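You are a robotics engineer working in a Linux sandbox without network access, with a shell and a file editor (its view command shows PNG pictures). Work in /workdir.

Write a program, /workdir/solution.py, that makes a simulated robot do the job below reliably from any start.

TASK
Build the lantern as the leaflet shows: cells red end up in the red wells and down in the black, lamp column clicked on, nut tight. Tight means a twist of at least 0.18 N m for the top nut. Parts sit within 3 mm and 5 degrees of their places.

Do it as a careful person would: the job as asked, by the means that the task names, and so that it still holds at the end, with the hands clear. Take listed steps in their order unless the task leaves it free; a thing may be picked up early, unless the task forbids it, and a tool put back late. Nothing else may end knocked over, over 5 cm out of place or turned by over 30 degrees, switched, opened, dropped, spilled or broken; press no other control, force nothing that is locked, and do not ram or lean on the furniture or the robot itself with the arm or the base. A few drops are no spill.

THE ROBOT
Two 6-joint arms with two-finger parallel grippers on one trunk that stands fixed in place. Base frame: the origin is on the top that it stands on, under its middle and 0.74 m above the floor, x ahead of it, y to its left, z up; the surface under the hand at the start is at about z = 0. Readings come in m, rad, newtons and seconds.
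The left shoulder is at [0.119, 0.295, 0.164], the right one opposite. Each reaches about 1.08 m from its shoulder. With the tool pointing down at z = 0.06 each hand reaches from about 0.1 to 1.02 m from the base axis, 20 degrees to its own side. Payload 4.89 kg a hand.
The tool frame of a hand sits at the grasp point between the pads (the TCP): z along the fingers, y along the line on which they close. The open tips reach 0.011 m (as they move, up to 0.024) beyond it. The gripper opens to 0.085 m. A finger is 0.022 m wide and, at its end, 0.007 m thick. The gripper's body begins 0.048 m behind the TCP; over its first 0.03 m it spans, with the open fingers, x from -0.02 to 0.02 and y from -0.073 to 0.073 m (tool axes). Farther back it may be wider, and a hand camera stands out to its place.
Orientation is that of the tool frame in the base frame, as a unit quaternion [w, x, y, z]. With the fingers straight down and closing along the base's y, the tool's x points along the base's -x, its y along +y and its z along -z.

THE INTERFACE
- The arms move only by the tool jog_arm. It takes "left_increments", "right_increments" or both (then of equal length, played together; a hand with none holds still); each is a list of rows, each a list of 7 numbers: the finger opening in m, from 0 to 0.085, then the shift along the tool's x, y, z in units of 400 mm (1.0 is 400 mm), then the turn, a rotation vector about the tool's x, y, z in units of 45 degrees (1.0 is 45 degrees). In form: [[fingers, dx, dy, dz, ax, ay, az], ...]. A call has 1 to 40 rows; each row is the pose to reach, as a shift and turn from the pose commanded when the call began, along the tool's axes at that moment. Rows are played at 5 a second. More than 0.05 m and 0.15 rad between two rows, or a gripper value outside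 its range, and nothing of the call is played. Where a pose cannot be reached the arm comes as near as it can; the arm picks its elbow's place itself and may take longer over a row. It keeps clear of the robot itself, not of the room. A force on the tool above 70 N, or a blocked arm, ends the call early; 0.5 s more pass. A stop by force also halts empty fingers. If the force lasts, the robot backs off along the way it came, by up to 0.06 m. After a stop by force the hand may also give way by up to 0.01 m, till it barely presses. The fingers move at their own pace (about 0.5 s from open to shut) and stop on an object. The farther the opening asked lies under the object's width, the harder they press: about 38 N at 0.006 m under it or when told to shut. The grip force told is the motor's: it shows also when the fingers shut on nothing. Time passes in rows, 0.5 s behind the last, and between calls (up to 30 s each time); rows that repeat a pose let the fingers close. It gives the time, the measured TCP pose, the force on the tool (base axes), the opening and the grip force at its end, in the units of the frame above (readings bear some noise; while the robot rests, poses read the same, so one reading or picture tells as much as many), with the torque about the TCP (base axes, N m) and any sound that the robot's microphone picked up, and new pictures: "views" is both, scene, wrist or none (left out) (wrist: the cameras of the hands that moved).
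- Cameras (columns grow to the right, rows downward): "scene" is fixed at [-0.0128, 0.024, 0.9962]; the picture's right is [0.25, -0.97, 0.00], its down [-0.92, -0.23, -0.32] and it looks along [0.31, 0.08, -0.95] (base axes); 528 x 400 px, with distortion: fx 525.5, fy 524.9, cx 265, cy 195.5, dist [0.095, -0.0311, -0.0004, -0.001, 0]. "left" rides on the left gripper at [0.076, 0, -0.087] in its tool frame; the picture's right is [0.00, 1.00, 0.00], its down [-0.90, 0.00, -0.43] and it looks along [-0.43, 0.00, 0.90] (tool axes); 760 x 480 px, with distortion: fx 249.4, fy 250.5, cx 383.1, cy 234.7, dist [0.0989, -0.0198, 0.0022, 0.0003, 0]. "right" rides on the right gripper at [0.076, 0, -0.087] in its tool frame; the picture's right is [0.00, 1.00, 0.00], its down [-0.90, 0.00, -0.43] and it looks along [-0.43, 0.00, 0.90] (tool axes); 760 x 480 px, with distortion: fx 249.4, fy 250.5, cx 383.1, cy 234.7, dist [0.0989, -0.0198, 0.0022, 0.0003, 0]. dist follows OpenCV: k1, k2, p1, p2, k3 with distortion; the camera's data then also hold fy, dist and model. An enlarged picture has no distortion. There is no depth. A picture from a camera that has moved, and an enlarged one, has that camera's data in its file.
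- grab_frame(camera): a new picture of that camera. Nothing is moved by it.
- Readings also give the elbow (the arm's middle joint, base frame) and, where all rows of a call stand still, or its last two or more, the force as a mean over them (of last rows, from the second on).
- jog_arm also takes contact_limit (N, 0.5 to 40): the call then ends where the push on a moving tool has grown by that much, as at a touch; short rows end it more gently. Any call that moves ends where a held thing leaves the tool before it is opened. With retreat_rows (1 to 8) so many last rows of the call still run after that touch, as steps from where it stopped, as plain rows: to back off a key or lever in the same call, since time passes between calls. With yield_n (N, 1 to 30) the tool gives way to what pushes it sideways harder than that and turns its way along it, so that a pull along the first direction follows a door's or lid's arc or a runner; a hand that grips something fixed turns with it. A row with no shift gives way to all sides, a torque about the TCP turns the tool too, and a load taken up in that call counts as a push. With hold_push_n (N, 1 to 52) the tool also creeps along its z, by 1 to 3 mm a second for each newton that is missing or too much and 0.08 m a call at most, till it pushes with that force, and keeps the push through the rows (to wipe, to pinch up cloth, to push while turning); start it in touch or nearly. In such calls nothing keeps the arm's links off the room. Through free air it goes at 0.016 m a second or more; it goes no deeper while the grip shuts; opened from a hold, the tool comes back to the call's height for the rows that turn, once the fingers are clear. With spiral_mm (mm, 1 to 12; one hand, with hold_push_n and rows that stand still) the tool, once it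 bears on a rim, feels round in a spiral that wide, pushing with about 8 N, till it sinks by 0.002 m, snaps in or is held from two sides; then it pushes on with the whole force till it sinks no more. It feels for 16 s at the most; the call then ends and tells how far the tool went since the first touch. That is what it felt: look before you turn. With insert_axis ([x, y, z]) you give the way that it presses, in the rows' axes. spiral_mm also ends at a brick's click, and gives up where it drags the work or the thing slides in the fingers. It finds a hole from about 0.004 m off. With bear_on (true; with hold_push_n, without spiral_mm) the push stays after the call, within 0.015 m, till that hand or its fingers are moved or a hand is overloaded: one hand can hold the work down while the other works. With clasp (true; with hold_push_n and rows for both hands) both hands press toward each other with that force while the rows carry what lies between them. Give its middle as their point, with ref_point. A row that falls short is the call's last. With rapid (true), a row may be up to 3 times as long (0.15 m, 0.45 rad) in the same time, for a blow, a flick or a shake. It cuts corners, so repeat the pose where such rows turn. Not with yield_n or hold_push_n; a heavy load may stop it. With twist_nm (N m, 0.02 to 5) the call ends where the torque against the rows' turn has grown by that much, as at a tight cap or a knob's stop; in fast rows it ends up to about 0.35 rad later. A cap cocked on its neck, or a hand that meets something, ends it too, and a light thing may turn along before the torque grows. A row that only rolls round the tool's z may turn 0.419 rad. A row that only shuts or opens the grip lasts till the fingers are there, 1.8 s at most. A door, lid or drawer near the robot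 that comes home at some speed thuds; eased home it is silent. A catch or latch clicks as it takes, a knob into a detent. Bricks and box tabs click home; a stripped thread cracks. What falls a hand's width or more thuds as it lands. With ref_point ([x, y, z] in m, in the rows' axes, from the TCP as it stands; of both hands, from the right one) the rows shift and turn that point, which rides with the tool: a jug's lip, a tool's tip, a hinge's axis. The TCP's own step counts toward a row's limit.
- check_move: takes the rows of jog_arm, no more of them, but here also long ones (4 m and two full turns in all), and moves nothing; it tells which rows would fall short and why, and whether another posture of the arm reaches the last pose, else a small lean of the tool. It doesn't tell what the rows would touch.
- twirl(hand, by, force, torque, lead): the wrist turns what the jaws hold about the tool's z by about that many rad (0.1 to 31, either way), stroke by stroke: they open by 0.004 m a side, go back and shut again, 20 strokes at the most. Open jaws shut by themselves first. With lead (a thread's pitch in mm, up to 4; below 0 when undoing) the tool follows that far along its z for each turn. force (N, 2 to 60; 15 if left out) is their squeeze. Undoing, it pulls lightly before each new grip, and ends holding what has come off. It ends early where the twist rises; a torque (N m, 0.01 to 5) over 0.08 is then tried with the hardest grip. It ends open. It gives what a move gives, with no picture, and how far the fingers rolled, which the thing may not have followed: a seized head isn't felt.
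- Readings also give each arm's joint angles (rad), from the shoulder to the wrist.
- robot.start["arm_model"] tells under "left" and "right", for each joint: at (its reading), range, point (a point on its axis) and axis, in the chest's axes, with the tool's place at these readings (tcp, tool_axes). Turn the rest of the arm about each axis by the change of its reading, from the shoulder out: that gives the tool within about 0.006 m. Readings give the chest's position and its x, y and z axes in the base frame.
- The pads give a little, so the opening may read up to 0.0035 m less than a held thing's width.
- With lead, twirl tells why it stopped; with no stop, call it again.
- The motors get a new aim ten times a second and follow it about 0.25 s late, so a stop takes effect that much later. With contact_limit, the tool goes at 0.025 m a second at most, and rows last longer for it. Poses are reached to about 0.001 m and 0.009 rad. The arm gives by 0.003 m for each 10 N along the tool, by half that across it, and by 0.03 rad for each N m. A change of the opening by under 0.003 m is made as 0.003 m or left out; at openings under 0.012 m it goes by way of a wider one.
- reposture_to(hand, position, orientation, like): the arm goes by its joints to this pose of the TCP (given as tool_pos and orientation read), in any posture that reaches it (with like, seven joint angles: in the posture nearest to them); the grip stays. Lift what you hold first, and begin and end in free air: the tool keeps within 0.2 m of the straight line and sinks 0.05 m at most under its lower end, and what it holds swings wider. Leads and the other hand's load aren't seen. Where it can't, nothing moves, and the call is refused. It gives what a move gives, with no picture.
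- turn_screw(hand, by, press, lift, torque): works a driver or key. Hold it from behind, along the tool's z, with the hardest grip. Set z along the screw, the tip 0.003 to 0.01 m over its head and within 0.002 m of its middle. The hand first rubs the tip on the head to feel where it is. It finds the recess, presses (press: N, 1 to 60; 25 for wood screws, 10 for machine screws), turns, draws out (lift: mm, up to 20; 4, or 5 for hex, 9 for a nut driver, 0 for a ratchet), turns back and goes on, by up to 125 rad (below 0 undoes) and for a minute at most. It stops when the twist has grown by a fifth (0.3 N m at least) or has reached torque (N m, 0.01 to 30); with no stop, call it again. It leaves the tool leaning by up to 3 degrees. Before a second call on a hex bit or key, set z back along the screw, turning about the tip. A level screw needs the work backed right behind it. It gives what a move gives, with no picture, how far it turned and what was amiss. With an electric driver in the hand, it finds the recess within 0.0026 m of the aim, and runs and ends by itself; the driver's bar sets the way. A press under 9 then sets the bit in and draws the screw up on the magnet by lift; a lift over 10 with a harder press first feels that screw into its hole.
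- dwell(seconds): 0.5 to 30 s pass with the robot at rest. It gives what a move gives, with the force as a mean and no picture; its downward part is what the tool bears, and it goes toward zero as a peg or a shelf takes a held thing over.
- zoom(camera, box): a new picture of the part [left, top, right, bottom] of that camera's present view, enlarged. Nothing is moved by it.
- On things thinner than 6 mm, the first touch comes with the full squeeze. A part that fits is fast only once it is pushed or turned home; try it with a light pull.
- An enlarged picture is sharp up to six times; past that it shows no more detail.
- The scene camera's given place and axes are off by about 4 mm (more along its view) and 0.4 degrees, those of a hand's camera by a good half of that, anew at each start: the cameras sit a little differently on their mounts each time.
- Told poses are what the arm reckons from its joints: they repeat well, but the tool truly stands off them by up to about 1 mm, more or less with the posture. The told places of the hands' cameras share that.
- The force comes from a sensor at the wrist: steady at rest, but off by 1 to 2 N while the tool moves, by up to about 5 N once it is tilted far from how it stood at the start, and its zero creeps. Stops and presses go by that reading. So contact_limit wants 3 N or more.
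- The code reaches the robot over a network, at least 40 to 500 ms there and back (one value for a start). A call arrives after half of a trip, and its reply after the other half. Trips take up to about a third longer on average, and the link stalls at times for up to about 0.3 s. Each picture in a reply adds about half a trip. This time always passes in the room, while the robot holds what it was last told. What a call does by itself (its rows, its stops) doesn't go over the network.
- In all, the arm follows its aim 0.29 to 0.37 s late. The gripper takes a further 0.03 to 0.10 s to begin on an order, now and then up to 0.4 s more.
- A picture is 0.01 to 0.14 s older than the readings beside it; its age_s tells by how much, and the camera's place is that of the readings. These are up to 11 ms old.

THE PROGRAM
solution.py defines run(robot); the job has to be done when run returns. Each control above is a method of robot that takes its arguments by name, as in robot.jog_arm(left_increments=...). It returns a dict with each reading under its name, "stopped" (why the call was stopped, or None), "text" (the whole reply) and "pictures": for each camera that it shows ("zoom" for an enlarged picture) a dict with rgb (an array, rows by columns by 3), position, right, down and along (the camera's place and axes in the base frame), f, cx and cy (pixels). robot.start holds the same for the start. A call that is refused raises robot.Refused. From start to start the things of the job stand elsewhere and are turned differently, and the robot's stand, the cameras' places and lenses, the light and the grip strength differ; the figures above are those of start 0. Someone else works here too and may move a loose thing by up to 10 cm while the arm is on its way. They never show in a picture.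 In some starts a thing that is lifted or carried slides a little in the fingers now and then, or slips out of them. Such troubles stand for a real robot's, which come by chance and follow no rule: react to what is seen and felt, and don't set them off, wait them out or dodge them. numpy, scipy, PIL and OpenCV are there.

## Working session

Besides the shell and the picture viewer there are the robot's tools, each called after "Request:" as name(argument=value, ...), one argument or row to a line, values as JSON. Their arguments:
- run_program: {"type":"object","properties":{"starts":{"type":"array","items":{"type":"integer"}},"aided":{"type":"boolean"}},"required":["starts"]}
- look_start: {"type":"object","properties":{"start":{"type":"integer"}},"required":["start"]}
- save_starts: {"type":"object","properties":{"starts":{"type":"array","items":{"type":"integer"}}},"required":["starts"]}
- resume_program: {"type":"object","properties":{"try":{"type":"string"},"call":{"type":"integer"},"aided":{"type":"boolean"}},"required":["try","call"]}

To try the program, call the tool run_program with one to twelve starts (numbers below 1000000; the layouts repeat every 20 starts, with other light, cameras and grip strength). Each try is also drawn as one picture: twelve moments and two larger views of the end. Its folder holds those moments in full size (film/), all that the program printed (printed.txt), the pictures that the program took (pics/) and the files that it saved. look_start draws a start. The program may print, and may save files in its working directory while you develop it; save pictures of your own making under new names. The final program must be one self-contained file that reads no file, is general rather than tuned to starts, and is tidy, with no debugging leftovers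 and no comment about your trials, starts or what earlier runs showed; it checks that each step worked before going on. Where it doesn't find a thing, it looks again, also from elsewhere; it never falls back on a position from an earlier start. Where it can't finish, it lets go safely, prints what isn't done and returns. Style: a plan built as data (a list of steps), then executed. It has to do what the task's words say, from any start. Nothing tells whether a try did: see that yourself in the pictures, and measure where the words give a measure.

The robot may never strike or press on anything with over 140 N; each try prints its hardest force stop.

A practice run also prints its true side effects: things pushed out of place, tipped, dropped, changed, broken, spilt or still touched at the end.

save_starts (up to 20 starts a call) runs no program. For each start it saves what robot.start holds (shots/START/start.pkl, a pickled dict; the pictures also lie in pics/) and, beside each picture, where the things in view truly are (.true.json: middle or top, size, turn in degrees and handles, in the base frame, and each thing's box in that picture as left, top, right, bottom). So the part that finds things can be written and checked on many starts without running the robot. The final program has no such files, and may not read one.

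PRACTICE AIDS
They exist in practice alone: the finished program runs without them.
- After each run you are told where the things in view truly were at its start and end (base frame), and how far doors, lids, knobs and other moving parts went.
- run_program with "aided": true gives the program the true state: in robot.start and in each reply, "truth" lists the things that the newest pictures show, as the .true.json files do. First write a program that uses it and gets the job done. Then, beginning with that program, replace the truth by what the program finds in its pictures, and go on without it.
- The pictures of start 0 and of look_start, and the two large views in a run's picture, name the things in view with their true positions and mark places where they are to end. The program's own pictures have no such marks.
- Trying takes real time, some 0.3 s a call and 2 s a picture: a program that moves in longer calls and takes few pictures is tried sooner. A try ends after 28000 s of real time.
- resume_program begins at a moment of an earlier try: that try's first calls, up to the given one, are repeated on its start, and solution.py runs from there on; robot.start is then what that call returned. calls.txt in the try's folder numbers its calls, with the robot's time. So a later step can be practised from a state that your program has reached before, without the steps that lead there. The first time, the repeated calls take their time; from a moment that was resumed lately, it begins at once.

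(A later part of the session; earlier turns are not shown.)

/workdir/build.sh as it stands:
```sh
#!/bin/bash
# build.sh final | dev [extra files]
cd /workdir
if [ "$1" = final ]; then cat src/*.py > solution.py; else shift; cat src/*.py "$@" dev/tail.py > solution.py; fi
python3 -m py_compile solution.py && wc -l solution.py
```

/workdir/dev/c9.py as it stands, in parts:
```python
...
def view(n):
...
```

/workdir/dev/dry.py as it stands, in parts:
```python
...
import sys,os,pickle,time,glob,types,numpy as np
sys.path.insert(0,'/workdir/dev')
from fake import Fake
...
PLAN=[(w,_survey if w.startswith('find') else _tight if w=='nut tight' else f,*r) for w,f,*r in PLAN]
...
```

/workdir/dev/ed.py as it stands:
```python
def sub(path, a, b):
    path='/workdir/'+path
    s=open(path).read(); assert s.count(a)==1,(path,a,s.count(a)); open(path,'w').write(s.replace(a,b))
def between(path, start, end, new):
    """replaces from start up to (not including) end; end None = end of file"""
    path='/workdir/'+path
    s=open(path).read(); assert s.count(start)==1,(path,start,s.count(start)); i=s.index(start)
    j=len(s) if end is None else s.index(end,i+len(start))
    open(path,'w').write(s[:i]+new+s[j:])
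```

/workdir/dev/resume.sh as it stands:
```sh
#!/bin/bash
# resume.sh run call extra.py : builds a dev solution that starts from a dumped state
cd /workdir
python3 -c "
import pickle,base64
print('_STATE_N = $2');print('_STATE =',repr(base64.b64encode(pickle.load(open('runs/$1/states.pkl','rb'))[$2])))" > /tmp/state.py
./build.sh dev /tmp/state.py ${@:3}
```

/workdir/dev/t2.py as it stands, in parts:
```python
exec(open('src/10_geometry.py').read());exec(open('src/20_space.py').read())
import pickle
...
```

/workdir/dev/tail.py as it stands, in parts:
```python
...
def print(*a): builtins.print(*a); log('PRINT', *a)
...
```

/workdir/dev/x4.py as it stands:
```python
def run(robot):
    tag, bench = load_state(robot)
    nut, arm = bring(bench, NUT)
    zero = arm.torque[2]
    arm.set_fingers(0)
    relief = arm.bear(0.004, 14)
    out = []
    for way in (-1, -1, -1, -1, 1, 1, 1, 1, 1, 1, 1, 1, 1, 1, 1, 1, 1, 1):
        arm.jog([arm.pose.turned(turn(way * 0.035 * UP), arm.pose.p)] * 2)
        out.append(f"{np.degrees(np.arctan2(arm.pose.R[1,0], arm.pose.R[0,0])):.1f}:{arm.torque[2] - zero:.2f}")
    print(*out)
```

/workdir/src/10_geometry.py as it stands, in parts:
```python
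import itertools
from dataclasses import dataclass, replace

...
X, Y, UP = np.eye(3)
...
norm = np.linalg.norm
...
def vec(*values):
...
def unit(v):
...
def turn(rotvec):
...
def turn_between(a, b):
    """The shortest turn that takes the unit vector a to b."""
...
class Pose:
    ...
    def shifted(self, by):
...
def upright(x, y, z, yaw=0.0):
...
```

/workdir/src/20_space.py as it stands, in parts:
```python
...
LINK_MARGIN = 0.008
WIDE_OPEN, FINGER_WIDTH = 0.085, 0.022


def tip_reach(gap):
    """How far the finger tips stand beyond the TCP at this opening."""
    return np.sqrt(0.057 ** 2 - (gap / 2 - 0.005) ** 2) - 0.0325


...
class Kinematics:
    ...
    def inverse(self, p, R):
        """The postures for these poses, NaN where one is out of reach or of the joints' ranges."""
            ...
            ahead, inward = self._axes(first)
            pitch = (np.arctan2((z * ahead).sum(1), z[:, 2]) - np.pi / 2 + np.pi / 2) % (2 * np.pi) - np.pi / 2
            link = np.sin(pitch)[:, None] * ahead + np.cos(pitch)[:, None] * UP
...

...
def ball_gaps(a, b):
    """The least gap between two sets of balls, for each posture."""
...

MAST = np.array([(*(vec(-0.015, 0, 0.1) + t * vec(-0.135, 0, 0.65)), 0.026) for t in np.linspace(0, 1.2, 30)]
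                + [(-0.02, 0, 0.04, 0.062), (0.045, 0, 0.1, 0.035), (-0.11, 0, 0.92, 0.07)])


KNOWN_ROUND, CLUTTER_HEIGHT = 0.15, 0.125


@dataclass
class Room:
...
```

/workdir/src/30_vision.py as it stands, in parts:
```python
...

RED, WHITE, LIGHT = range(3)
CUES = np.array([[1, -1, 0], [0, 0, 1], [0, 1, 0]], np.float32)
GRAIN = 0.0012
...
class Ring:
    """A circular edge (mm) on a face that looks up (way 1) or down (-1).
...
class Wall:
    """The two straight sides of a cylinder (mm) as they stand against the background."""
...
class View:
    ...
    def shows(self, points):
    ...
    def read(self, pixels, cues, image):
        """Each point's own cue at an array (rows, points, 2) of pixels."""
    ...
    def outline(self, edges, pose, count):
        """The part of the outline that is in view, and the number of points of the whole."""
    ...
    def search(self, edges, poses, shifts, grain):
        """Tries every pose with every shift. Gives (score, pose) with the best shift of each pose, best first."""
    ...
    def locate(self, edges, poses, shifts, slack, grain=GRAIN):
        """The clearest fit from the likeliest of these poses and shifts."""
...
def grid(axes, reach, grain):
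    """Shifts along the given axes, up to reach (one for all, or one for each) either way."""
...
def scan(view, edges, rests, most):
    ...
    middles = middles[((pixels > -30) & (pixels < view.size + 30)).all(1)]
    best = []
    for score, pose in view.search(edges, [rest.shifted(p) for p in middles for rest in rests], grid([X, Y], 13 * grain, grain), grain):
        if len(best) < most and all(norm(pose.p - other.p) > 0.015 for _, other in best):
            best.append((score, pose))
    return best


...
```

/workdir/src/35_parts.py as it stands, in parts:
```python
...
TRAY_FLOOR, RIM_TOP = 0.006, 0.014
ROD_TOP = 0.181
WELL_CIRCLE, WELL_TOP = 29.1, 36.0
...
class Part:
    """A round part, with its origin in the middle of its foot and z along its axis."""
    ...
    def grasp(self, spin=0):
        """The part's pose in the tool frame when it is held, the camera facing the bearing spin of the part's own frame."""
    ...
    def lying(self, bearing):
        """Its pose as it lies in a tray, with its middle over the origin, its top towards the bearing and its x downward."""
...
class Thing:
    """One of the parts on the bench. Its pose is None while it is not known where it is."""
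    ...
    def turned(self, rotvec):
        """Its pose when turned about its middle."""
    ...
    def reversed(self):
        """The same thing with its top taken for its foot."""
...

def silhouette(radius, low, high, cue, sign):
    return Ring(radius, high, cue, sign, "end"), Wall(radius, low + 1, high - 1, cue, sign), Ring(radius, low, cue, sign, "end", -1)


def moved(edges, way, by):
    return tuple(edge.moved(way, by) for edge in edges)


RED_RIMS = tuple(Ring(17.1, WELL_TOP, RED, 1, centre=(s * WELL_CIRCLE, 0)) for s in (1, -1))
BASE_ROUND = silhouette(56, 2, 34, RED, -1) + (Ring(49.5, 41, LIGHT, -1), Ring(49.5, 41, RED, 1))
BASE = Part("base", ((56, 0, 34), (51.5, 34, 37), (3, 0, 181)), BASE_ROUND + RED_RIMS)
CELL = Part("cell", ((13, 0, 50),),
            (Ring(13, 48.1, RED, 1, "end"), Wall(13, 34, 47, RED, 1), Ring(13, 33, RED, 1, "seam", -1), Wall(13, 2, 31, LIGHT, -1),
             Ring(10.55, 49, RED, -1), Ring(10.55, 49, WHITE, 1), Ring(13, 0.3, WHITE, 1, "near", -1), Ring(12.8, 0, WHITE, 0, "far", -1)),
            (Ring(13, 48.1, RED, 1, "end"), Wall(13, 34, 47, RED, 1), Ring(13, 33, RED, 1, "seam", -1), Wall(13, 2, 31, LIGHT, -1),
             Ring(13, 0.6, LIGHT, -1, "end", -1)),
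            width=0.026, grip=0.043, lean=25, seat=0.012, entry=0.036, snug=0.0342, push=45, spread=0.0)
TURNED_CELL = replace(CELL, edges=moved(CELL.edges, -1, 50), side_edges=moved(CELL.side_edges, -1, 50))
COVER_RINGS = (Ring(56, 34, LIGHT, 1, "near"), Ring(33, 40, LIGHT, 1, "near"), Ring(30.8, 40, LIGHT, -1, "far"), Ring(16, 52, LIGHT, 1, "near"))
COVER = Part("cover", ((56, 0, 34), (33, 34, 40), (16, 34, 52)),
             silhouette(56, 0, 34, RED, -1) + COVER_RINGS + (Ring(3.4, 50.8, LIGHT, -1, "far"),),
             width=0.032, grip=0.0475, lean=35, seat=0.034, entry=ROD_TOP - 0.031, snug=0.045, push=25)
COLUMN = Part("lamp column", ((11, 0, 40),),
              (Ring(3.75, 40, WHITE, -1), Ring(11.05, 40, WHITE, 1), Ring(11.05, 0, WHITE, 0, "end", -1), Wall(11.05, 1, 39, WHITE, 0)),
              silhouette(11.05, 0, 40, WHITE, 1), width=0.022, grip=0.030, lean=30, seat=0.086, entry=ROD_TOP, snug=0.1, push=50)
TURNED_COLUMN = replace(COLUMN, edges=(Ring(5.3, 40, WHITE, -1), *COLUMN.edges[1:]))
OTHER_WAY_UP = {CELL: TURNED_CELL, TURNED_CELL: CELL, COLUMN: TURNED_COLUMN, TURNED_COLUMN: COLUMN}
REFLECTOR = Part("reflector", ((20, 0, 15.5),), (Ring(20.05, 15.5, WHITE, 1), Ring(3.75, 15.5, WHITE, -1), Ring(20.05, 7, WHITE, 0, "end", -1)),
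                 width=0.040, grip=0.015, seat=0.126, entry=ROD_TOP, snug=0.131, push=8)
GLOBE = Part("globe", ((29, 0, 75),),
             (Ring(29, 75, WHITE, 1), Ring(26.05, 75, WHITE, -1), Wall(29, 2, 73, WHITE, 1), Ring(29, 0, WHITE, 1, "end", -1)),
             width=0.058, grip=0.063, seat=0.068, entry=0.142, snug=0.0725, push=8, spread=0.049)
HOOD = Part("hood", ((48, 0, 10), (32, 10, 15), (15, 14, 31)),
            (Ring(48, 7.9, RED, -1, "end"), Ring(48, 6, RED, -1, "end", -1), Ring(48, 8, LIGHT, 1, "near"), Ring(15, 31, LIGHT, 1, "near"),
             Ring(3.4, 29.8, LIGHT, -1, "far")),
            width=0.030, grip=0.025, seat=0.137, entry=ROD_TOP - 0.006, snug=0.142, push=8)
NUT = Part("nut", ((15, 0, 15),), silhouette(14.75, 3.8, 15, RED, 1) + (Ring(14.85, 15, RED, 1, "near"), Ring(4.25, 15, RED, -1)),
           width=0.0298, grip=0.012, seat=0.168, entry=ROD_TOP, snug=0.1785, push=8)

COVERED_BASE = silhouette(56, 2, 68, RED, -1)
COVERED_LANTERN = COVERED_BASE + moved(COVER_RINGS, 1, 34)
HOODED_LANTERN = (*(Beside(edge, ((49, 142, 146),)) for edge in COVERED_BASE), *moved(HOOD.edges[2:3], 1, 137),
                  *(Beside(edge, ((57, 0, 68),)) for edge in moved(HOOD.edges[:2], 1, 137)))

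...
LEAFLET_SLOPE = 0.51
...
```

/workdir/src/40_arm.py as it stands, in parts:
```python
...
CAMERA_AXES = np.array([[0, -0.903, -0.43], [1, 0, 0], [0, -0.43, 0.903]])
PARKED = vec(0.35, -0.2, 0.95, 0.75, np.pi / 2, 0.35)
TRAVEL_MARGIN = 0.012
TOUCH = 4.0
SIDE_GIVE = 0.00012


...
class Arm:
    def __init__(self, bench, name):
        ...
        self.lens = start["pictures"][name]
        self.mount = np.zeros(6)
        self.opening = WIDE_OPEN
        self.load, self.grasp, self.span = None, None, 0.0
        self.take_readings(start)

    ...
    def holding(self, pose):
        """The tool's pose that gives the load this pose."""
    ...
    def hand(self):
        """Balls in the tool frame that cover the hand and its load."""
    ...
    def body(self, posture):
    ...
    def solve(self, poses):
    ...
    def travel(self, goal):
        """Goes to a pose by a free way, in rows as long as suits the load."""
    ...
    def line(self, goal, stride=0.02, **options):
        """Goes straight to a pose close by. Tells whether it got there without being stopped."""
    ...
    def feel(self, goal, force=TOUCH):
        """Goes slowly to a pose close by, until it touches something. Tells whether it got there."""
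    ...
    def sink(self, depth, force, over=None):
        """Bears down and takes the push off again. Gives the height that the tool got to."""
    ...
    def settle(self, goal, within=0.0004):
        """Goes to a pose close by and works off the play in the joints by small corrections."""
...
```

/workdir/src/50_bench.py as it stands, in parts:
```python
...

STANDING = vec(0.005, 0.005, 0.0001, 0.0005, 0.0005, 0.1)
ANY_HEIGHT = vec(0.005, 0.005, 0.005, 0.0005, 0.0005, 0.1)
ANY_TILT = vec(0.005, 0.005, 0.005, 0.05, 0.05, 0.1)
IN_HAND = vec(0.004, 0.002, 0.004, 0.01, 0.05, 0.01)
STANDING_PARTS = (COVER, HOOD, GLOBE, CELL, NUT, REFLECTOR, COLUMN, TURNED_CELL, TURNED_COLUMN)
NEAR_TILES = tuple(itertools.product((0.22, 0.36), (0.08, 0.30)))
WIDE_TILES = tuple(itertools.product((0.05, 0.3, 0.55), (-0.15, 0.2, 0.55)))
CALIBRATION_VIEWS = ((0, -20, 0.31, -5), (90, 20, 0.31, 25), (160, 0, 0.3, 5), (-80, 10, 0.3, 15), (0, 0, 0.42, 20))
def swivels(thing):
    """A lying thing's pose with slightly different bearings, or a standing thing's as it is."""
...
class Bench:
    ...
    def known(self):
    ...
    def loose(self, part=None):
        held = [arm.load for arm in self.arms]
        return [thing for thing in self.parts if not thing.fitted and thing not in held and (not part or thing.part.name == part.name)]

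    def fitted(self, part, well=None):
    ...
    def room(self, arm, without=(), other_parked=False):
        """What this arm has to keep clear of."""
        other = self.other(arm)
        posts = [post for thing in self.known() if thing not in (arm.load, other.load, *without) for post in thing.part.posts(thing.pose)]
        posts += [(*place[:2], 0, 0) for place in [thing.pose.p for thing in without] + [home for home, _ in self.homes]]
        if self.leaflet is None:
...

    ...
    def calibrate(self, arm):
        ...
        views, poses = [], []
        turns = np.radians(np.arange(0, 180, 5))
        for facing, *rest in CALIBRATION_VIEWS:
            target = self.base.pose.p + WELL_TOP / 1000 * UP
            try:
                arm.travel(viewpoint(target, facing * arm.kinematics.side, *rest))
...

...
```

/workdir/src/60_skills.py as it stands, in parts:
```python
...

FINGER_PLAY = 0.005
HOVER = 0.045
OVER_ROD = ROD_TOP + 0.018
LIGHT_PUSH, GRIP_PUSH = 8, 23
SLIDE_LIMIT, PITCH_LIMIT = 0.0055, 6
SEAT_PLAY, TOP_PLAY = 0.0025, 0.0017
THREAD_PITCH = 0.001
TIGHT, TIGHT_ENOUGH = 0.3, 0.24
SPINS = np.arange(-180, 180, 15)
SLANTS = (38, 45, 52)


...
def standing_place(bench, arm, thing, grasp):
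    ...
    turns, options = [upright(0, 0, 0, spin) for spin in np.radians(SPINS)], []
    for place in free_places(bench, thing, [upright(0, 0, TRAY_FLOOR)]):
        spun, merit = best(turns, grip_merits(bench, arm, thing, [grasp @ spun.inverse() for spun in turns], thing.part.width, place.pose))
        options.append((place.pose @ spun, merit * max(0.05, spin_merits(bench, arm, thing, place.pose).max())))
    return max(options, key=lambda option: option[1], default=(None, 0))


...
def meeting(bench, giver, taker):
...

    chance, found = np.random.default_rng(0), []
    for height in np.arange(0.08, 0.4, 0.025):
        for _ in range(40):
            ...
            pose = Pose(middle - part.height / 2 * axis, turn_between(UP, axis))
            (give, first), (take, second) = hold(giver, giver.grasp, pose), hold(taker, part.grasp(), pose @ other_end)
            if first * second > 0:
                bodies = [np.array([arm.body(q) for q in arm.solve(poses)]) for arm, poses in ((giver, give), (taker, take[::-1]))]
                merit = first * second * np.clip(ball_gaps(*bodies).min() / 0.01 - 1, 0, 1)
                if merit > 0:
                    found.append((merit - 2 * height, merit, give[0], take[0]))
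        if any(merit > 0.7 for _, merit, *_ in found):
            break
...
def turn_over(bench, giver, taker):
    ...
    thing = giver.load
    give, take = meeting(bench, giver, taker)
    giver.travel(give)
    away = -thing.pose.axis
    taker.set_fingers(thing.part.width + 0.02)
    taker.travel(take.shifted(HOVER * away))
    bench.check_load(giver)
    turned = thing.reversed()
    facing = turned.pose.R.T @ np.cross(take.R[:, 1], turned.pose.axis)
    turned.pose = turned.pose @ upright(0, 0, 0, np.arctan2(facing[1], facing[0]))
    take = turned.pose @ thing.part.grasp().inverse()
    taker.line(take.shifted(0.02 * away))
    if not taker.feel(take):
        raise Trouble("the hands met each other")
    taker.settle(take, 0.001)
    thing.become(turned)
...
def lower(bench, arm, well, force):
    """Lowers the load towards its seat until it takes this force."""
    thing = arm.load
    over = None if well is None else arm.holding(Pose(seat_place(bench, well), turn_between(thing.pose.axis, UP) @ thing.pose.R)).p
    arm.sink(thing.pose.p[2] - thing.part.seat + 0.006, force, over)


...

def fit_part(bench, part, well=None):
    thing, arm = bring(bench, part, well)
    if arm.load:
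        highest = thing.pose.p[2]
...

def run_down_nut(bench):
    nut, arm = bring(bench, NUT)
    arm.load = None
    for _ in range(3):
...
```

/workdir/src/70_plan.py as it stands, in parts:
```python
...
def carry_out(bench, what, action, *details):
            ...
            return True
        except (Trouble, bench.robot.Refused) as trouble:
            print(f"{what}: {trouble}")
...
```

```bash
cd /workdir && tail -2 runs/030_start58/calls.txt && dev/resume.sh 030_start58 875 dev/x4.py; awk 'length>130 {print FILENAME":"FNR": "$0}' src/*.py
```

```text
874 1325.3 s jog_arm
875 1325.4 s grab_frame
1841 solution.py
src/20_space.py:110:     square = (a[..., :3] ** 2).sum(-1)[:, :, None] + (b[..., :3] ** 2).sum(-1)[:, None] - 2 * a[..., :3] @ b[..., :3].swapaxes(1, 2)
src/20_space.py:136:             free = np.minimum(free, np.hypot(np.maximum(aside, 0), np.maximum(above, 0)) + np.minimum(np.maximum(aside, above), 0))
src/30_vision.py:197:         """Looks for the edges within reach (pixels) of the outline. Gives the outline, where they are, and how many were sought."""
src/30_vision.py:274:     for score, pose in view.search(edges, [rest.shifted(p) for p in middles for rest in rests], grid([X, Y], 13 * grain, grain), grain):
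src/30_vision.py:289:     slack = np.r_[[0.0025, 0.0025, 0.004], [0.003] * 3, [0.01, 0.01, 0.0006, 0.1], 1.0, [0.0004, 0.0004, 0.0004, 0.005] * len(views)]
src/35_parts.py:107:     return Ring(radius, high, cue, sign, "end"), Wall(radius, low + 1, high - 1, cue, sign), Ring(radius, low, cue, sign, "end", -1)
src/35_parts.py:118:             (Ring(13, 48.1, RED, 1, "end"), Wall(13, 34, 47, RED, 1), Ring(13, 33, RED, 1, "seam", -1), Wall(13, 2, 31, LIGHT, -1),
src/35_parts.py:119:              Ring(10.55, 49, RED, -1), Ring(10.55, 49, WHITE, 1), Ring(13, 0.3, WHITE, 1, "near", -1), Ring(12.8, 0, WHITE, 0, "far", -1)),
src/35_parts.py:120:             (Ring(13, 48.1, RED, 1, "end"), Wall(13, 34, 47, RED, 1), Ring(13, 33, RED, 1, "seam", -1), Wall(13, 2, 31, LIGHT, -1),
src/35_parts.py:124: COVER_RINGS = (Ring(56, 34, LIGHT, 1, "near"), Ring(33, 40, LIGHT, 1, "near"), Ring(30.8, 40, LIGHT, -1, "far"), Ring(16, 52, LIGHT, 1, "near"))
src/35_parts.py:129:               (Ring(3.75, 40, WHITE, -1), Ring(11.05, 40, WHITE, 1), Ring(11.05, 0, WHITE, 0, "end", -1), Wall(11.05, 1, 39, WHITE, 0)),
src/35_parts.py:133: REFLECTOR = Part("reflector", ((20, 0, 15.5),), (Ring(20.05, 15.5, WHITE, 1), Ring(3.75, 15.5, WHITE, -1), Ring(20.05, 7, WHITE, 0, "end", -1)),
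src/35_parts.py:139:             (Ring(48, 7.9, RED, -1, "end"), Ring(48, 6, RED, -1, "end", -1), Ring(48, 8, LIGHT, 1, "near"), Ring(15, 31, LIGHT, 1, "near"),
src/35_parts.py:159:     faces = [(unit(vec(-1, 0, LEAFLET_SLOPE)), 0.012), (X, depth + 0.015), (Y, width / 2 + 0.015), (-Y, width / 2 + 0.015), (UP, height + 0.005)]
src/40_arm.py:168:         rows = [Pose(start.p + share * (goal.p - start.p), turn(share * spin) @ start.R) for share in np.arange(1, count + 1) / count]
src/50_bench.py:21:     level = view.locate(edges, [pose.shifted(rise * UP) for pose in swivels(thing) for rise in (-0.006, 0, 0.006)], shifts, ANY_HEIGHT)
src/50_bench.py:60:         return [thing for thing in self.parts if not thing.fitted and thing not in held and (not part or thing.part.name == part.name)]
src/50_bench.py:68:         posts = [post for thing in self.known() if thing not in (arm.load, other.load, *without) for post in thing.part.posts(thing.pose)]
src/50_bench.py:157:             rough = view.locate(BASE.edges, [upright(*self.base.pose.p, yaw) for yaw in turns], grid([X, Y], 0.016, 0.002), ANY_HEIGHT, 0.002)
src/60_skills.py:23:     merits = arm.merit([(grip, grip.shifted(HOVER * UP)) for grip in grips], bench.room(arm, [thing], other_parked=True), span + 2 * FINGER_PLAY)
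src/60_skills.py:97:     places = [Thing(thing.part, rest.shifted(home - TRAY_FLOOR * UP)) for home, radius in bench.homes if radius >= thing.part.radius for rest in rests]
src/60_skills.py:105:         spun, merit = best(turns, grip_merits(bench, arm, thing, [grasp @ spun.inverse() for spun in turns], thing.part.width, place.pose))
src/60_skills.py:135:         options += [(standing * grip_merits(bench, arm, thing, [grasp], part.width, side.pose)[0], arm, side, grasp) for side in sides]
src/60_skills.py:140:     """Moves a lying part by its two ends, over any tray's rim, to where there is room for a slanted grip. Leaves it if it cannot."""
src/60_skills.py:148:         return max(grip_merits(bench, arm, thing, [slanted], part.width, end.pose)[0] for arm in bench.arms for end in (place, place.reversed()))
src/60_skills.py:150:     places = [(place, next_merit(place)) for place in free_places(bench, thing, [part.lying(bearing) for bearing in range(0, 360, 30)])]
src/60_skills.py:193:                 bodies = [np.array([arm.body(q) for q in arm.solve(poses)]) for arm, poses in ((giver, give), (taker, take[::-1]))]
src/60_skills.py:241:     over = None if well is None else arm.holding(Pose(seat_place(bench, well), turn_between(thing.pose.axis, UP) @ thing.pose.R)).p
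src/60_skills.py:320:     """The best way to get one of these things into a hand as this part: its merit, that arm, its bearing, the arm that picks, the thing."""
src/70_plan.py:26:     """Does one step of the plan. When it goes wrong, frees the hands, looks at everything anew and tries again. Tells whether it is done."""
```

Request:
resume_program(
  try="runs/030_start58",
  call=875,
)

```text
start 58: the program ran to its end; ended at 1355 s after 26 calls; force stops 0; side effects: lantern nut is still touched; picture: runs/031_start58/film.png
truly, at the start (base frame, m): lantern base middle [0.292, -0.028, 0.091], turned 177.0 degrees; lantern cell middle [0.21, 0.235, 0.031], turned 180.0 degrees; lantern cell middle [0.21, 0.175, 0.031], turned 180.0 degrees; lantern cell middle [0.27, 0.235, 0.031], turned 180.0 degrees; lantern cell middle [0.27, 0.175, 0.031], turned 180.0 degrees; cell cover middle [0.237, -0.192, 0.032], turned 180.0 degrees; reflector cone middle [0.24, 0.12, 0.014], turned 180.0 degrees; lantern globe middle [0.235, -0.315, 0.044], turned 180.0 degrees; lantern hood middle [0.361, -0.23, 0.022], turned 180.0 degrees; lamp column middle [0.33, 0.235, 0.026], turned 180.0 degrees; top nut middle [0.33, 0.135, 0.014], turned 180.0 degrees; lantern leaflet middle [0.556, -0.112, 0.133], turned -96.0 degrees; blue shorts middle [0.371, 0.491, 0.034], its own corners (two of the hem, then the upper outer ends) [[0.381, 0.537, 0.001], [0.252, 0.528, 0.001], [0.253, 0.423, 0.005], [0.401, 0.398, 0.002]], the middle of its top edge [0.295, 0.471, 0.001], 18% lying open; globe tray middle [0.295, -0.25, 0.007], turned -90.0 degrees; cell tray middle [0.27, 0.18, 0.007], turned -90.0 degrees
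truly, at the end (base frame, m): lantern base middle [0.291, -0.03, 0.091], turned 174.0 degrees; cell cover middle [0.29, -0.031, 0.06], turned -168.0 degrees; reflector cone middle [0.29, -0.03, 0.134], turned -153.0 degrees; lantern globe middle [0.29, -0.031, 0.105], turned -167.0 degrees; lantern hood middle [0.29, -0.03, 0.152], turned 175.0 degrees; top nut middle [0.291, -0.03, 0.175], turned 168.0 degrees; cell tray middle [0.27, 0.18, 0.007], turned -90.0 degrees; globe tray middle [0.295, -0.25, 0.007], turned -90.0 degrees; lantern leaflet middle [0.556, -0.112, 0.133], turned -96.0 degrees
-136.1:0.28 -138.2:0.20 -140.2:0.31 -142.1:0.38 -140.8:-0.14 -139.2:-0.24 -137.1:-0.35 -135.3:-0.31 -133.2:-0.29 -131.1:-0.30 -129.1:-0.29 -127.4:-0.23 -125.2:-0.25 -122.8:-0.27 -121.0:-0.24 -119.1:-0.22 -117.0:-0.21 -115.0:-0.16
```

```bash
cd /workdir && cp -r src /tmp/src_before && cat > /tmp/e.py <<'E'
import sys;sys.path.insert(0,'/workdir/dev')
from ed import sub,between
G,SP,V,P,A,B,S,PL=['src/'+f for f in('10_geometry.py','20_space.py','30_vision.py','35_parts.py','40_arm.py','50_bench.py','60_skills.py','70_plan.py')]
sub(G,'import itertools\n','''"""Builds the lantern as its leaflet shows.

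PLAN, at the end of the file, lists the steps. The parts are found by fitting their outlines to enlarged pictures of the
hand cameras, and are measured again before each grip and in the fingers. They go in by feel and are pressed home with
the finger tips; cells for the black wells are turned over from hand to hand. Every step checks its outcome, and a
step that goes wrong is tried again after a new look at the whole bench.
"""
import itertools
''')
sub(SP,'''    square = (a[..., :3] ** 2).sum(-1)[:, :, None] + (b[..., :3] ** 2).sum(-1)[:, None] - 2 * a[..., :3] @ b[..., :3].swapaxes(1, 2)
''','''    p, q = a[..., :3], b[..., :3]
    square = (p ** 2).sum(-1)[:, :, None] + (q ** 2).sum(-1)[:, None] - 2 * p @ q.swapaxes(1, 2)
''')
sub(SP,'''            free = np.minimum(free, np.hypot(np.maximum(aside, 0), np.maximum(above, 0)) + np.minimum(np.maximum(aside, above), 0))
            nearest = np.minimum(nearest, aside)
''','''            outside, inside = np.hypot(np.maximum(aside, 0), np.maximum(above, 0)), np.minimum(np.maximum(aside, above), 0)
            free, nearest = np.minimum(free, outside + inside), np.minimum(nearest, aside)
''')
sub(SP,"pitch = (np.arctan2((z * ahead).sum(1), z[:, 2]) - np.pi / 2 + np.pi / 2) % (2 * np.pi) - np.pi / 2","pitch = np.arctan2((z * ahead).sum(1), z[:, 2]) % (2 * np.pi) - np.pi / 2")
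sub(SP,'''MAST = np.array([(*(vec(-0.015, 0, 0.1) + t * vec(-0.135, 0, 0.65)), 0.026) for t in np.linspace(0, 1.2, 30)]
                + [(-0.02, 0, 0.04, 0.062), (0.045, 0, 0.1, 0.035), (-0.11, 0, 0.92, 0.07)])


KNOWN_ROUND, CLUTTER_HEIGHT = 0.15, 0.125


''','')
sub(SP,'''WIDE_OPEN, FINGER_WIDTH = 0.085, 0.022
''','''WIDE_OPEN, FINGER_WIDTH = 0.085, 0.022
KNOWN_ROUND, CLUTTER_HEIGHT = 0.15, 0.125

# The robot's camera mast and its foot, as balls (x, y, z, radius).
MAST = np.array([(*(vec(-0.015, 0, 0.1) + t * vec(-0.135, 0, 0.65)), 0.026) for t in np.linspace(0, 1.2, 30)]
                + [(-0.02, 0, 0.04, 0.062), (0.045, 0, 0.1, 0.035), (-0.11, 0, 0.92, 0.07)])
''')
sub(V,'''RED, WHITE, LIGHT = range(3)
''','''# An edge shows in one of three cues: red less green, blue (high on white and grey, low on wood), or green.
RED, WHITE, LIGHT = range(3)
''')
sub(V,'''        """Looks for the edges within reach (pixels) of the outline. Gives the outline, where they are, and how many were sought."""
''','''        """Looks for edges within reach (pixels) of the outline. Gives the points found, their pixels, and the number sought."""
''')
sub(V,'''    best = []
    for score, pose in view.search(edges, [rest.shifted(p) for p in middles for rest in rests], grid([X, Y], 13 * grain, grain), grain):
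        if len(best) < most and all(norm(pose.p - other.p) > 0.015 for _, other in best):
            best.append((score, pose))
    return best
''','''    poses, found = [rest.shifted(middle) for middle in middles for rest in rests], []
    for score, pose in view.search(edges, poses, grid([X, Y], 13 * grain, grain), grain):
        if len(found) < most and all(norm(pose.p - other.p) > 0.015 for _, other in found):
            found.append((score, pose))
    return found
''')
sub(V,'''    slack = np.r_[[0.0025, 0.0025, 0.004], [0.003] * 3, [0.01, 0.01, 0.0006, 0.1], 1.0, [0.0004, 0.0004, 0.0004, 0.005] * len(views)]
''','''    mount_slack, base_slack, view_slack = [0.0025, 0.0025, 0.004] + [0.003] * 3, [0.01, 0.01, 0.0006, 0.1], [0.0004] * 3 + [0.005]
    slack = np.r_[mount_slack, base_slack, 1.0, view_slack * len(views)]
''')
between(P,'def silhouette(','COVERED_BASE =','''def silhouette(radius, low, high, cue, sign):
    """The edges of a cylinder against the background."""
    return (Ring(radius, high, cue, sign, "end"), Wall(radius, low + 1, high - 1, cue, sign),
            Ring(radius, low, cue, sign, "end", -1))


def moved(edges, way, by):
    """These edges, turned upside down if way is -1, then raised."""
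    return tuple(edge.moved(way, by) for edge in edges)


RED_RIMS = tuple(Ring(17.1, WELL_TOP, RED, 1, centre=(s * WELL_CIRCLE, 0)) for s in (1, -1))
BASE_ROUND = silhouette(56, 2, 34, RED, -1) + (Ring(49.5, 41, LIGHT, -1), Ring(49.5, 41, RED, 1))
CELL_JACKET = (Ring(13, 48.1, RED, 1, "end"), Wall(13, 34, 47, RED, 1), Ring(13, 33, RED, 1, "seam", -1),
               Wall(13, 2, 31, LIGHT, -1))
COVER_RINGS = (Ring(56, 34, LIGHT, 1, "near"), Ring(33, 40, LIGHT, 1, "near"), Ring(30.8, 40, LIGHT, -1, "far"),
               Ring(16, 52, LIGHT, 1, "near"))
COLUMN_BODY = (Ring(11.05, 40, WHITE, 1), Ring(11.05, 0, WHITE, 0, "end", -1), Wall(11.05, 1, 39, WHITE, 0))
HOOD_BRIM = (Ring(48, 7.9, RED, -1, "end"), Ring(48, 6, RED, -1, "end", -1))
HOOD_BEND = Ring(48, 8, LIGHT, 1, "near")

BASE = Part("base", tiers=((56, 0, 34), (51.5, 34, 37), (3, 0, 181)), edges=BASE_ROUND + RED_RIMS)
CELL = Part("cell", tiers=((13, 0, 50),),
            edges=(*CELL_JACKET, Ring(10.55, 49, RED, -1), Ring(10.55, 49, WHITE, 1),
                   Ring(13, 0.3, WHITE, 1, "near", -1), Ring(12.8, 0, WHITE, 0, "far", -1)),
            side_edges=(*CELL_JACKET, Ring(13, 0.6, LIGHT, -1, "end", -1)),
            width=0.026, grip=0.043, lean=25, seat=0.012, entry=0.036, snug=0.0342, push=45, spread=0.0)
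COVER = Part("cover", tiers=((56, 0, 34), (33, 34, 40), (16, 34, 52)),
             edges=(*silhouette(56, 0, 34, RED, -1), *COVER_RINGS, Ring(3.4, 50.8, LIGHT, -1, "far")),
             width=0.032, grip=0.0475, lean=35, seat=0.034, entry=ROD_TOP - 0.031, snug=0.045, push=25)
COLUMN = Part("lamp column", tiers=((11, 0, 40),),
              edges=(*COLUMN_BODY, Ring(3.75, 40, WHITE, -1)), side_edges=silhouette(11.05, 0, 40, WHITE, 1),
              width=0.022, grip=0.030, lean=30, seat=0.086, entry=ROD_TOP, snug=0.1, push=50)
REFLECTOR = Part("reflector", tiers=((20, 0, 15.5),),
                 edges=(Ring(20.05, 15.5, WHITE, 1), Ring(3.75, 15.5, WHITE, -1), Ring(20.05, 7, WHITE, 0, "end", -1)),
                 width=0.040, grip=0.015, seat=0.126, entry=ROD_TOP, snug=0.131, push=8)
GLOBE = Part("globe", tiers=((29, 0, 75),),
             edges=(Ring(29, 75, WHITE, 1), Ring(26.05, 75, WHITE, -1), Wall(29, 2, 73, WHITE, 1),
                    Ring(29, 0, WHITE, 1, "end", -1)),
             width=0.058, grip=0.063, seat=0.068, entry=0.142, snug=0.0725, push=8, spread=0.049)
HOOD = Part("hood", tiers=((48, 0, 10), (32, 10, 15), (15, 14, 31)),
            edges=(*HOOD_BRIM, HOOD_BEND, Ring(15, 31, LIGHT, 1, "near"), Ring(3.4, 29.8, LIGHT, -1, "far")),
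            width=0.030, grip=0.025, seat=0.137, entry=ROD_TOP - 0.006, snug=0.142, push=8)
NUT = Part("nut", tiers=((15, 0, 15),),
           edges=(*silhouette(14.75, 3.8, 15, RED, 1), Ring(14.85, 15, RED, 1, "near"), Ring(4.25, 15, RED, -1)),
           width=0.0298, grip=0.012, seat=0.168, entry=ROD_TOP, snug=0.1785, push=8)

TURNED_CELL = replace(CELL, edges=moved(CELL.edges, -1, 50), side_edges=moved(CELL.side_edges, -1, 50))
TURNED_COLUMN = replace(COLUMN, edges=(*COLUMN_BODY, Ring(5.3, 40, WHITE, -1)))
OTHER_WAY_UP = {CELL: TURNED_CELL, TURNED_CELL: CELL, COLUMN: TURNED_COLUMN, TURNED_COLUMN: COLUMN}

''')
sub(P,"*moved(HOOD.edges[2:3], 1, 137),","HOOD_BEND.moved(1, 137),")
sub(P,"moved(HOOD.edges[:2], 1, 137)","moved(HOOD_BRIM, 1, 137)")
sub(P,'''    faces = [(unit(vec(-1, 0, LEAFLET_SLOPE)), 0.012), (X, depth + 0.015), (Y, width / 2 + 0.015), (-Y, width / 2 + 0.015), (UP, height + 0.005)]
''','''    faces = [(unit(vec(-1, 0, LEAFLET_SLOPE)), 0.012), (X, depth + 0.015), (UP, height + 0.005),
             (Y, width / 2 + 0.015), (-Y, width / 2 + 0.015)]
''')
sub(A,'''        rows = [Pose(start.p + share * (goal.p - start.p), turn(share * spin) @ start.R) for share in np.arange(1, count + 1) / count]
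''','''        shares = np.arange(1, count + 1) / count
        rows = [Pose(start.p + share * (goal.p - start.p), turn(share * spin) @ start.R) for share in shares]
''')
sub(A,'''PARKED = vec(0.35, -0.2, 0.95, 0.75, np.pi / 2, 0.35)
TRAVEL_MARGIN = 0.012
TOUCH = 4.0
SIDE_GIVE = 0.00012
''','''PARKED = vec(0.35, -0.2, 0.95, 0.75, np.pi / 2, 0.35)   # joint angles: the hand high over the bench, looking down
TRAVEL_MARGIN = 0.012
TOUCH = 4.0             # N
SIDE_GIVE = 0.00012     # m/N
''')
sub(A,'''        self.mount = np.zeros(6)
        self.opening = WIDE_OPEN
        self.load, self.grasp, self.span = None, None, 0.0
''','''        self.mount = np.zeros(6)    # shift and turn of the camera from its told place
        self.opening = WIDE_OPEN
        self.load, self.grasp, self.span = None, None, 0.0  # what the hand holds, its pose in the tool frame, its width
''')
sub(B,'''STANDING = vec(''','''# How far a fit may take a thing from its expected pose: along, then about, its axes.
STANDING = vec(''')
sub(B,'''IN_HAND = vec(0.004, 0.002, 0.004, 0.01, 0.05, 0.01)
''','''IN_HAND = vec(0.004, 0.002, 0.004, 0.01, 0.05, 0.01)

''')
sub(B,'''    level = view.locate(edges, [pose.shifted(rise * UP) for pose in swivels(thing) for rise in (-0.006, 0, 0.006)], shifts, ANY_HEIGHT)
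''','''    poses = [pose.shifted(rise * UP) for pose in swivels(thing) for rise in (-0.006, 0, 0.006)]
    level = view.locate(edges, poses, shifts, ANY_HEIGHT)
''')
sub(B,'''        held = [arm.load for arm in self.arms]
        return [thing for thing in self.parts if not thing.fitted and thing not in held and (not part or thing.part.name == part.name)]
''','''        """The things, of this kind or of any, that are neither on the lantern nor in a hand."""
        held = [arm.load for arm in self.arms]
        kind = [thing for thing in self.parts if not part or thing.part.name == part.name]
        return [thing for thing in kind if not thing.fitted and thing not in held]
''')
sub(B,'''        """What this arm has to keep clear of."""
        other = self.other(arm)
        posts = [post for thing in self.known() if thing not in (arm.load, other.load, *without) for post in thing.part.posts(thing.pose)]
''','''        """What this arm has to keep clear of. Until the leaflet is found, that includes all the far side of the bench."""
        other = self.other(arm)
        things = [thing for thing in self.known() if thing not in (arm.load, other.load, *without)]
        posts = [post for thing in things for post in thing.part.posts(thing.pose)]
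''')
sub(B,'''            rough = view.locate(BASE.edges, [upright(*self.base.pose.p, yaw) for yaw in turns], grid([X, Y], 0.016, 0.002), ANY_HEIGHT, 0.002)
''','''            rough = view.locate(BASE.edges, guesses, grid([X, Y], 0.016, 0.002), ANY_HEIGHT, 0.002)
''')
sub(B,'''        turns = np.radians(np.arange(0, 180, 5))
        for facing, *rest in CALIBRATION_VIEWS:
            target = self.base.pose.p + WELL_TOP / 1000 * UP
''','''        guesses = [upright(*self.base.pose.p, yaw) for yaw in np.radians(np.arange(0, 180, 5))]
        target = self.base.pose.p + WELL_TOP / 1000 * UP
        for facing, *rest in CALIBRATION_VIEWS:
''')
sub(S,'''    merits = arm.merit([(grip, grip.shifted(HOVER * UP)) for grip in grips], bench.room(arm, [thing], other_parked=True), span + 2 * FINGER_PLAY)
''','''    room = bench.room(arm, [thing], other_parked=True)
    merits = arm.merit([(grip, grip.shifted(HOVER * UP)) for grip in grips], room, span + 2 * FINGER_PLAY)
''')
sub(S,'''    places = [Thing(thing.part, rest.shifted(home - TRAY_FLOOR * UP)) for home, radius in bench.homes if radius >= thing.part.radius for rest in rests]
''','''    homes = [home for home, radius in bench.homes if radius >= thing.part.radius]
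    places = [Thing(thing.part, rest.shifted(home - TRAY_FLOOR * UP)) for home in homes for rest in rests]
''')
sub(S,'''    for place in free_places(bench, thing, [upright(0, 0, TRAY_FLOOR)]):
        spun, merit = best(turns, grip_merits(bench, arm, thing, [grasp @ spun.inverse() for spun in turns], thing.part.width, place.pose))
''','''    grasps = [grasp @ spun.inverse() for spun in turns]
    for place in free_places(bench, thing, [upright(0, 0, TRAY_FLOOR)]):
        spun, merit = best(turns, grip_merits(bench, arm, thing, grasps, thing.part.width, place.pose))
''')
sub(S,'''        options += [(standing * grip_merits(bench, arm, thing, [grasp], part.width, side.pose)[0], arm, side, grasp) for side in sides]
''','''        for side in sides:
            options.append((standing * grip_merits(bench, arm, thing, [grasp], part.width, side.pose)[0], arm, side, grasp))
''')
sub(S,'''    """Moves a lying part by its two ends, over any tray's rim, to where there is room for a slanted grip. Leaves it if it cannot."""
''','''    """Moves a lying part by its two ends, if it can, to where there is room for a slanted grip."""
''')
sub(S,'''        return max(grip_merits(bench, arm, thing, [slanted], part.width, end.pose)[0] for arm in bench.arms for end in (place, place.reversed()))

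    places = [(place, next_merit(place)) for place in free_places(bench, thing, [part.lying(bearing) for bearing in range(0, 360, 30)])]
''','''        return max(grip_merits(bench, arm, thing, [slanted], part.width, end.pose)[0]
                   for arm in bench.arms for end in (place, place.reversed()))

    rests = [part.lying(bearing) for bearing in range(0, 360, 30)]
    places = [(place, next_merit(place)) for place in free_places(bench, thing, rests)]
''')
sub(S,'''            (give, first), (take, second) = hold(giver, giver.grasp, pose), hold(taker, part.grasp(), pose @ other_end)
            if first * second > 0:
                bodies = [np.array([arm.body(q) for q in arm.solve(poses)]) for arm, poses in ((giver, give), (taker, take[::-1]))]
                merit = first * second * np.clip(ball_gaps(*bodies).min() / 0.01 - 1, 0, 1)
                if merit > 0:
                    found.append((merit - 2 * height, merit, give[0], take[0]))
''','''            (giving, first), (taking, second) = hold(giver, giver.grasp, pose), hold(taker, part.grasp(), pose @ other_end)
            if first * second > 0:
                gap = ball_gaps(bodies(giver, giving), bodies(taker, taking[::-1])).min()
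                merit = first * second * np.clip(gap / 0.01 - 1, 0, 1)
                if merit > 0:
                    found.append((merit - 2 * height, merit, giving[0], taking[0]))
''')
sub(S,'''    chance, found = np.random.default_rng(0), []
''','''    def bodies(arm, poses):
        return np.array([arm.body(posture) for posture in arm.solve(poses)])

    chance, found = np.random.default_rng(0), []
''')
sub(S,'''    give, take = meeting(bench, giver, taker)
    giver.travel(give)
''','''    giving, taking = meeting(bench, giver, taker)
    giver.travel(giving)
''')
for a,b in (("taker.travel(take.shifted","taker.travel(taking.shifted"),("np.cross(take.R[:, 1]","np.cross(taking.R[:, 1]"),("    take = turned.pose @","    taking = turned.pose @"),("taker.line(take.shifted","taker.line(taking.shifted"),("taker.feel(take)","taker.feel(taking)"),("taker.settle(take,","taker.settle(taking,")): sub(S,a,b)
sub(S,'''    thing = arm.load
    over = None if well is None else arm.holding(Pose(seat_place(bench, well), turn_between(thing.pose.axis, UP) @ thing.pose.R)).p
    arm.sink(thing.pose.p[2] - thing.part.seat + 0.006, force, over)
''','''    thing = arm.load
    seated = Pose(seat_place(bench, well), turn_between(thing.pose.axis, UP) @ thing.pose.R)
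    arm.sink(thing.pose.p[2] - thing.part.seat + 0.006, force, None if well is None else arm.holding(seated).p)
''')
sub(S,'''    """The best way to get one of these things into a hand as this part: its merit, that arm, its bearing, the arm that picks, the thing."""
''','''    """The best way to get one of these things into a hand as this part.

    Gives its merit, the arm that is to fit it, that arm's bearing, the arm that picks it up, and the thing.
    """
''')
sub(S,'''    nut, arm = bring(bench, NUT)
    start, twists''','''    _, arm = bring(bench, NUT)
    start, twists''')
sub(S,'''def fit_part(bench, part, well=None):
''','''def fit_part(bench, part, well=None):
    """Puts a part into a well or onto the rod, presses it home and checks how it sits."""
''')
sub(S,'''def run_down_nut(bench):
''','''def run_down_nut(bench):
    """Sets the nut on the thread and spins it down to the hood."""
''')
sub(S,'''FINGER_PLAY = 0.005
HOVER = 0.045
OVER_ROD = ROD_TOP + 0.018
LIGHT_PUSH, GRIP_PUSH = 8, 23
SLIDE_LIMIT, PITCH_LIMIT = 0.0055, 6
SEAT_PLAY, TOP_PLAY = 0.0025, 0.0017
THREAD_PITCH = 0.001
TIGHT, TIGHT_ENOUGH = 0.3, 0.24
SPINS = np.arange(-180, 180, 15)
SLANTS = (38, 45, 52)
''','''FINGER_PLAY = 0.005
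HOVER = 0.045
OVER_ROD = ROD_TOP + 0.018
LIGHT_PUSH, GRIP_PUSH = 8, 23           # N
SLIDE_LIMIT, PITCH_LIMIT = 0.0055, 6    # m, degrees
SEAT_PLAY, TOP_PLAY = 0.0025, 0.0017
THREAD_PITCH = 0.001
TIGHT, TIGHT_ENOUGH = 0.3, 0.24         # N m
SPINS = np.arange(-180, 180, 15)        # degrees
SLANTS = (38, 45, 52)                   # degrees
''')
sub(PL,'''    """Does one step of the plan. When it goes wrong, frees the hands, looks at everything anew and tries again. Tells whether it is done."""
''','''    """Does one step of the plan and tells whether it is done. Before each new attempt it frees the hands and looks again."""
''')
sub(PL,"except (Trouble, bench.robot.Refused) as trouble:","except (Trouble, ValueError, bench.robot.Refused) as trouble:")
for f in (G,SP,V,P,A,B,S):
    t=open(f).read().rstrip('\n')+'\n\n\n';open(f,'w').write(t)
E
python3 /tmp/e.py; ./build.sh final; awk 'length>130 {print FNR": "length}' solution.py; grep -n -B3 "^# -------" solution.py | grep -c -- '-$'; export OMP_NUM_THREADS=1 OPENBLAS_NUM_THREADS=1;  python3 dev/dry.py fallen 0 1 2 9 14 19 2>&1 | cut -c1-160 | head; tail -n 50 solution.py
```

```text
1754 solution.py
22
0 calls 241 rows 1247 8s r r r r l r sta r r l l sta l r r r l l l l r r
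1 calls 248 rows 1245 9s r r r r r l sta r l l l sta l r l l l l l l l l
2 calls 251 rows 1355 9s l l r r l r sta r l l l sta l r r r l l l l r r
9 calls 248 rows 1238 10s r r r r r l sta lay r l l l sta l l l l l l l l l l
14 calls 250 rows 1293 9s r r l l l r sta lay r r r r sta l r r r l l l l r r
19 calls 261 rows 1348 11s r r r r r l sta r l l l sta lay l r r r l l r r l l
            set_down(bench, arm)
    bench.park()


# ---------------------------------------------------------------- the plan

ATTEMPTS = 8

PLAN = [
    ("raise the hands", raise_hands),
    ("find the parts", Bench.survey),
    ("calibrate the left camera", calibrate, 0),
    ("calibrate the right camera", calibrate, 1),
    ("cell into the first red well, red end up", fit_part, CELL, 0),
    ("cell into the second red well, red end up", fit_part, CELL, 180),
    ("cell into the first black well, red end down", fit_part, TURNED_CELL, 90),
    ("cell into the second black well, red end down", fit_part, TURNED_CELL, 270),
    ("cover over the cells", fit_part, COVER),
    ("lamp column clicked on", fit_part, COLUMN),
    ("reflector on the column", fit_part, REFLECTOR),
    ("globe on the cover", fit_part, GLOBE),
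    ("hood on the globe", fit_part, HOOD),
    ("nut run down the thread", run_down_nut),
    ("nut tight", tighten_nut),
    ("hands clear", free_hands),
]


def carry_out(bench, what, action, *details):
    """Does one step of the plan and tells whether it is done. Before each new attempt it frees the hands and looks again."""
    for attempt in range(ATTEMPTS):
        try:
            if attempt:
                free_hands(bench)
                if action is not free_hands:
                    bench.survey()
            action(bench, *details)
            return True
        except (Trouble, ValueError, bench.robot.Refused) as trouble:
            print(f"{what}: {trouble}")
    return False


def run(robot):
    bench = Bench(robot)
    for index, step in enumerate(PLAN):
        if not carry_out(bench, *step):
            carry_out(bench, *PLAN[-1])
            print("Not done:", "; ".join(what for what, *_ in PLAN[index:-1]))
            return
```

```bash
cd /workdir && cat > /tmp/e.py <<'E'
import sys;sys.path.insert(0,'/workdir/dev')
from ed import sub,between
sub('src/70_plan.py','''            carry_out(bench, *PLAN[-1])
            print("Not done:", "; ".join(what for what, *_ in PLAN[index:-1]))
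''','''            undone = PLAN[index:-1] if carry_out(bench, *PLAN[-1]) else PLAN[index:]
            print("Not done:", "; ".join(what for what, *_ in undone) or "nothing")
''')
t=open('src/70_plan.py').read().rstrip('\n')+'\n';open('src/70_plan.py','w').write(t)
E
python3 /tmp/e.py; ./build.sh dev dev/p1.py
```

```text
1893 solution.py
```

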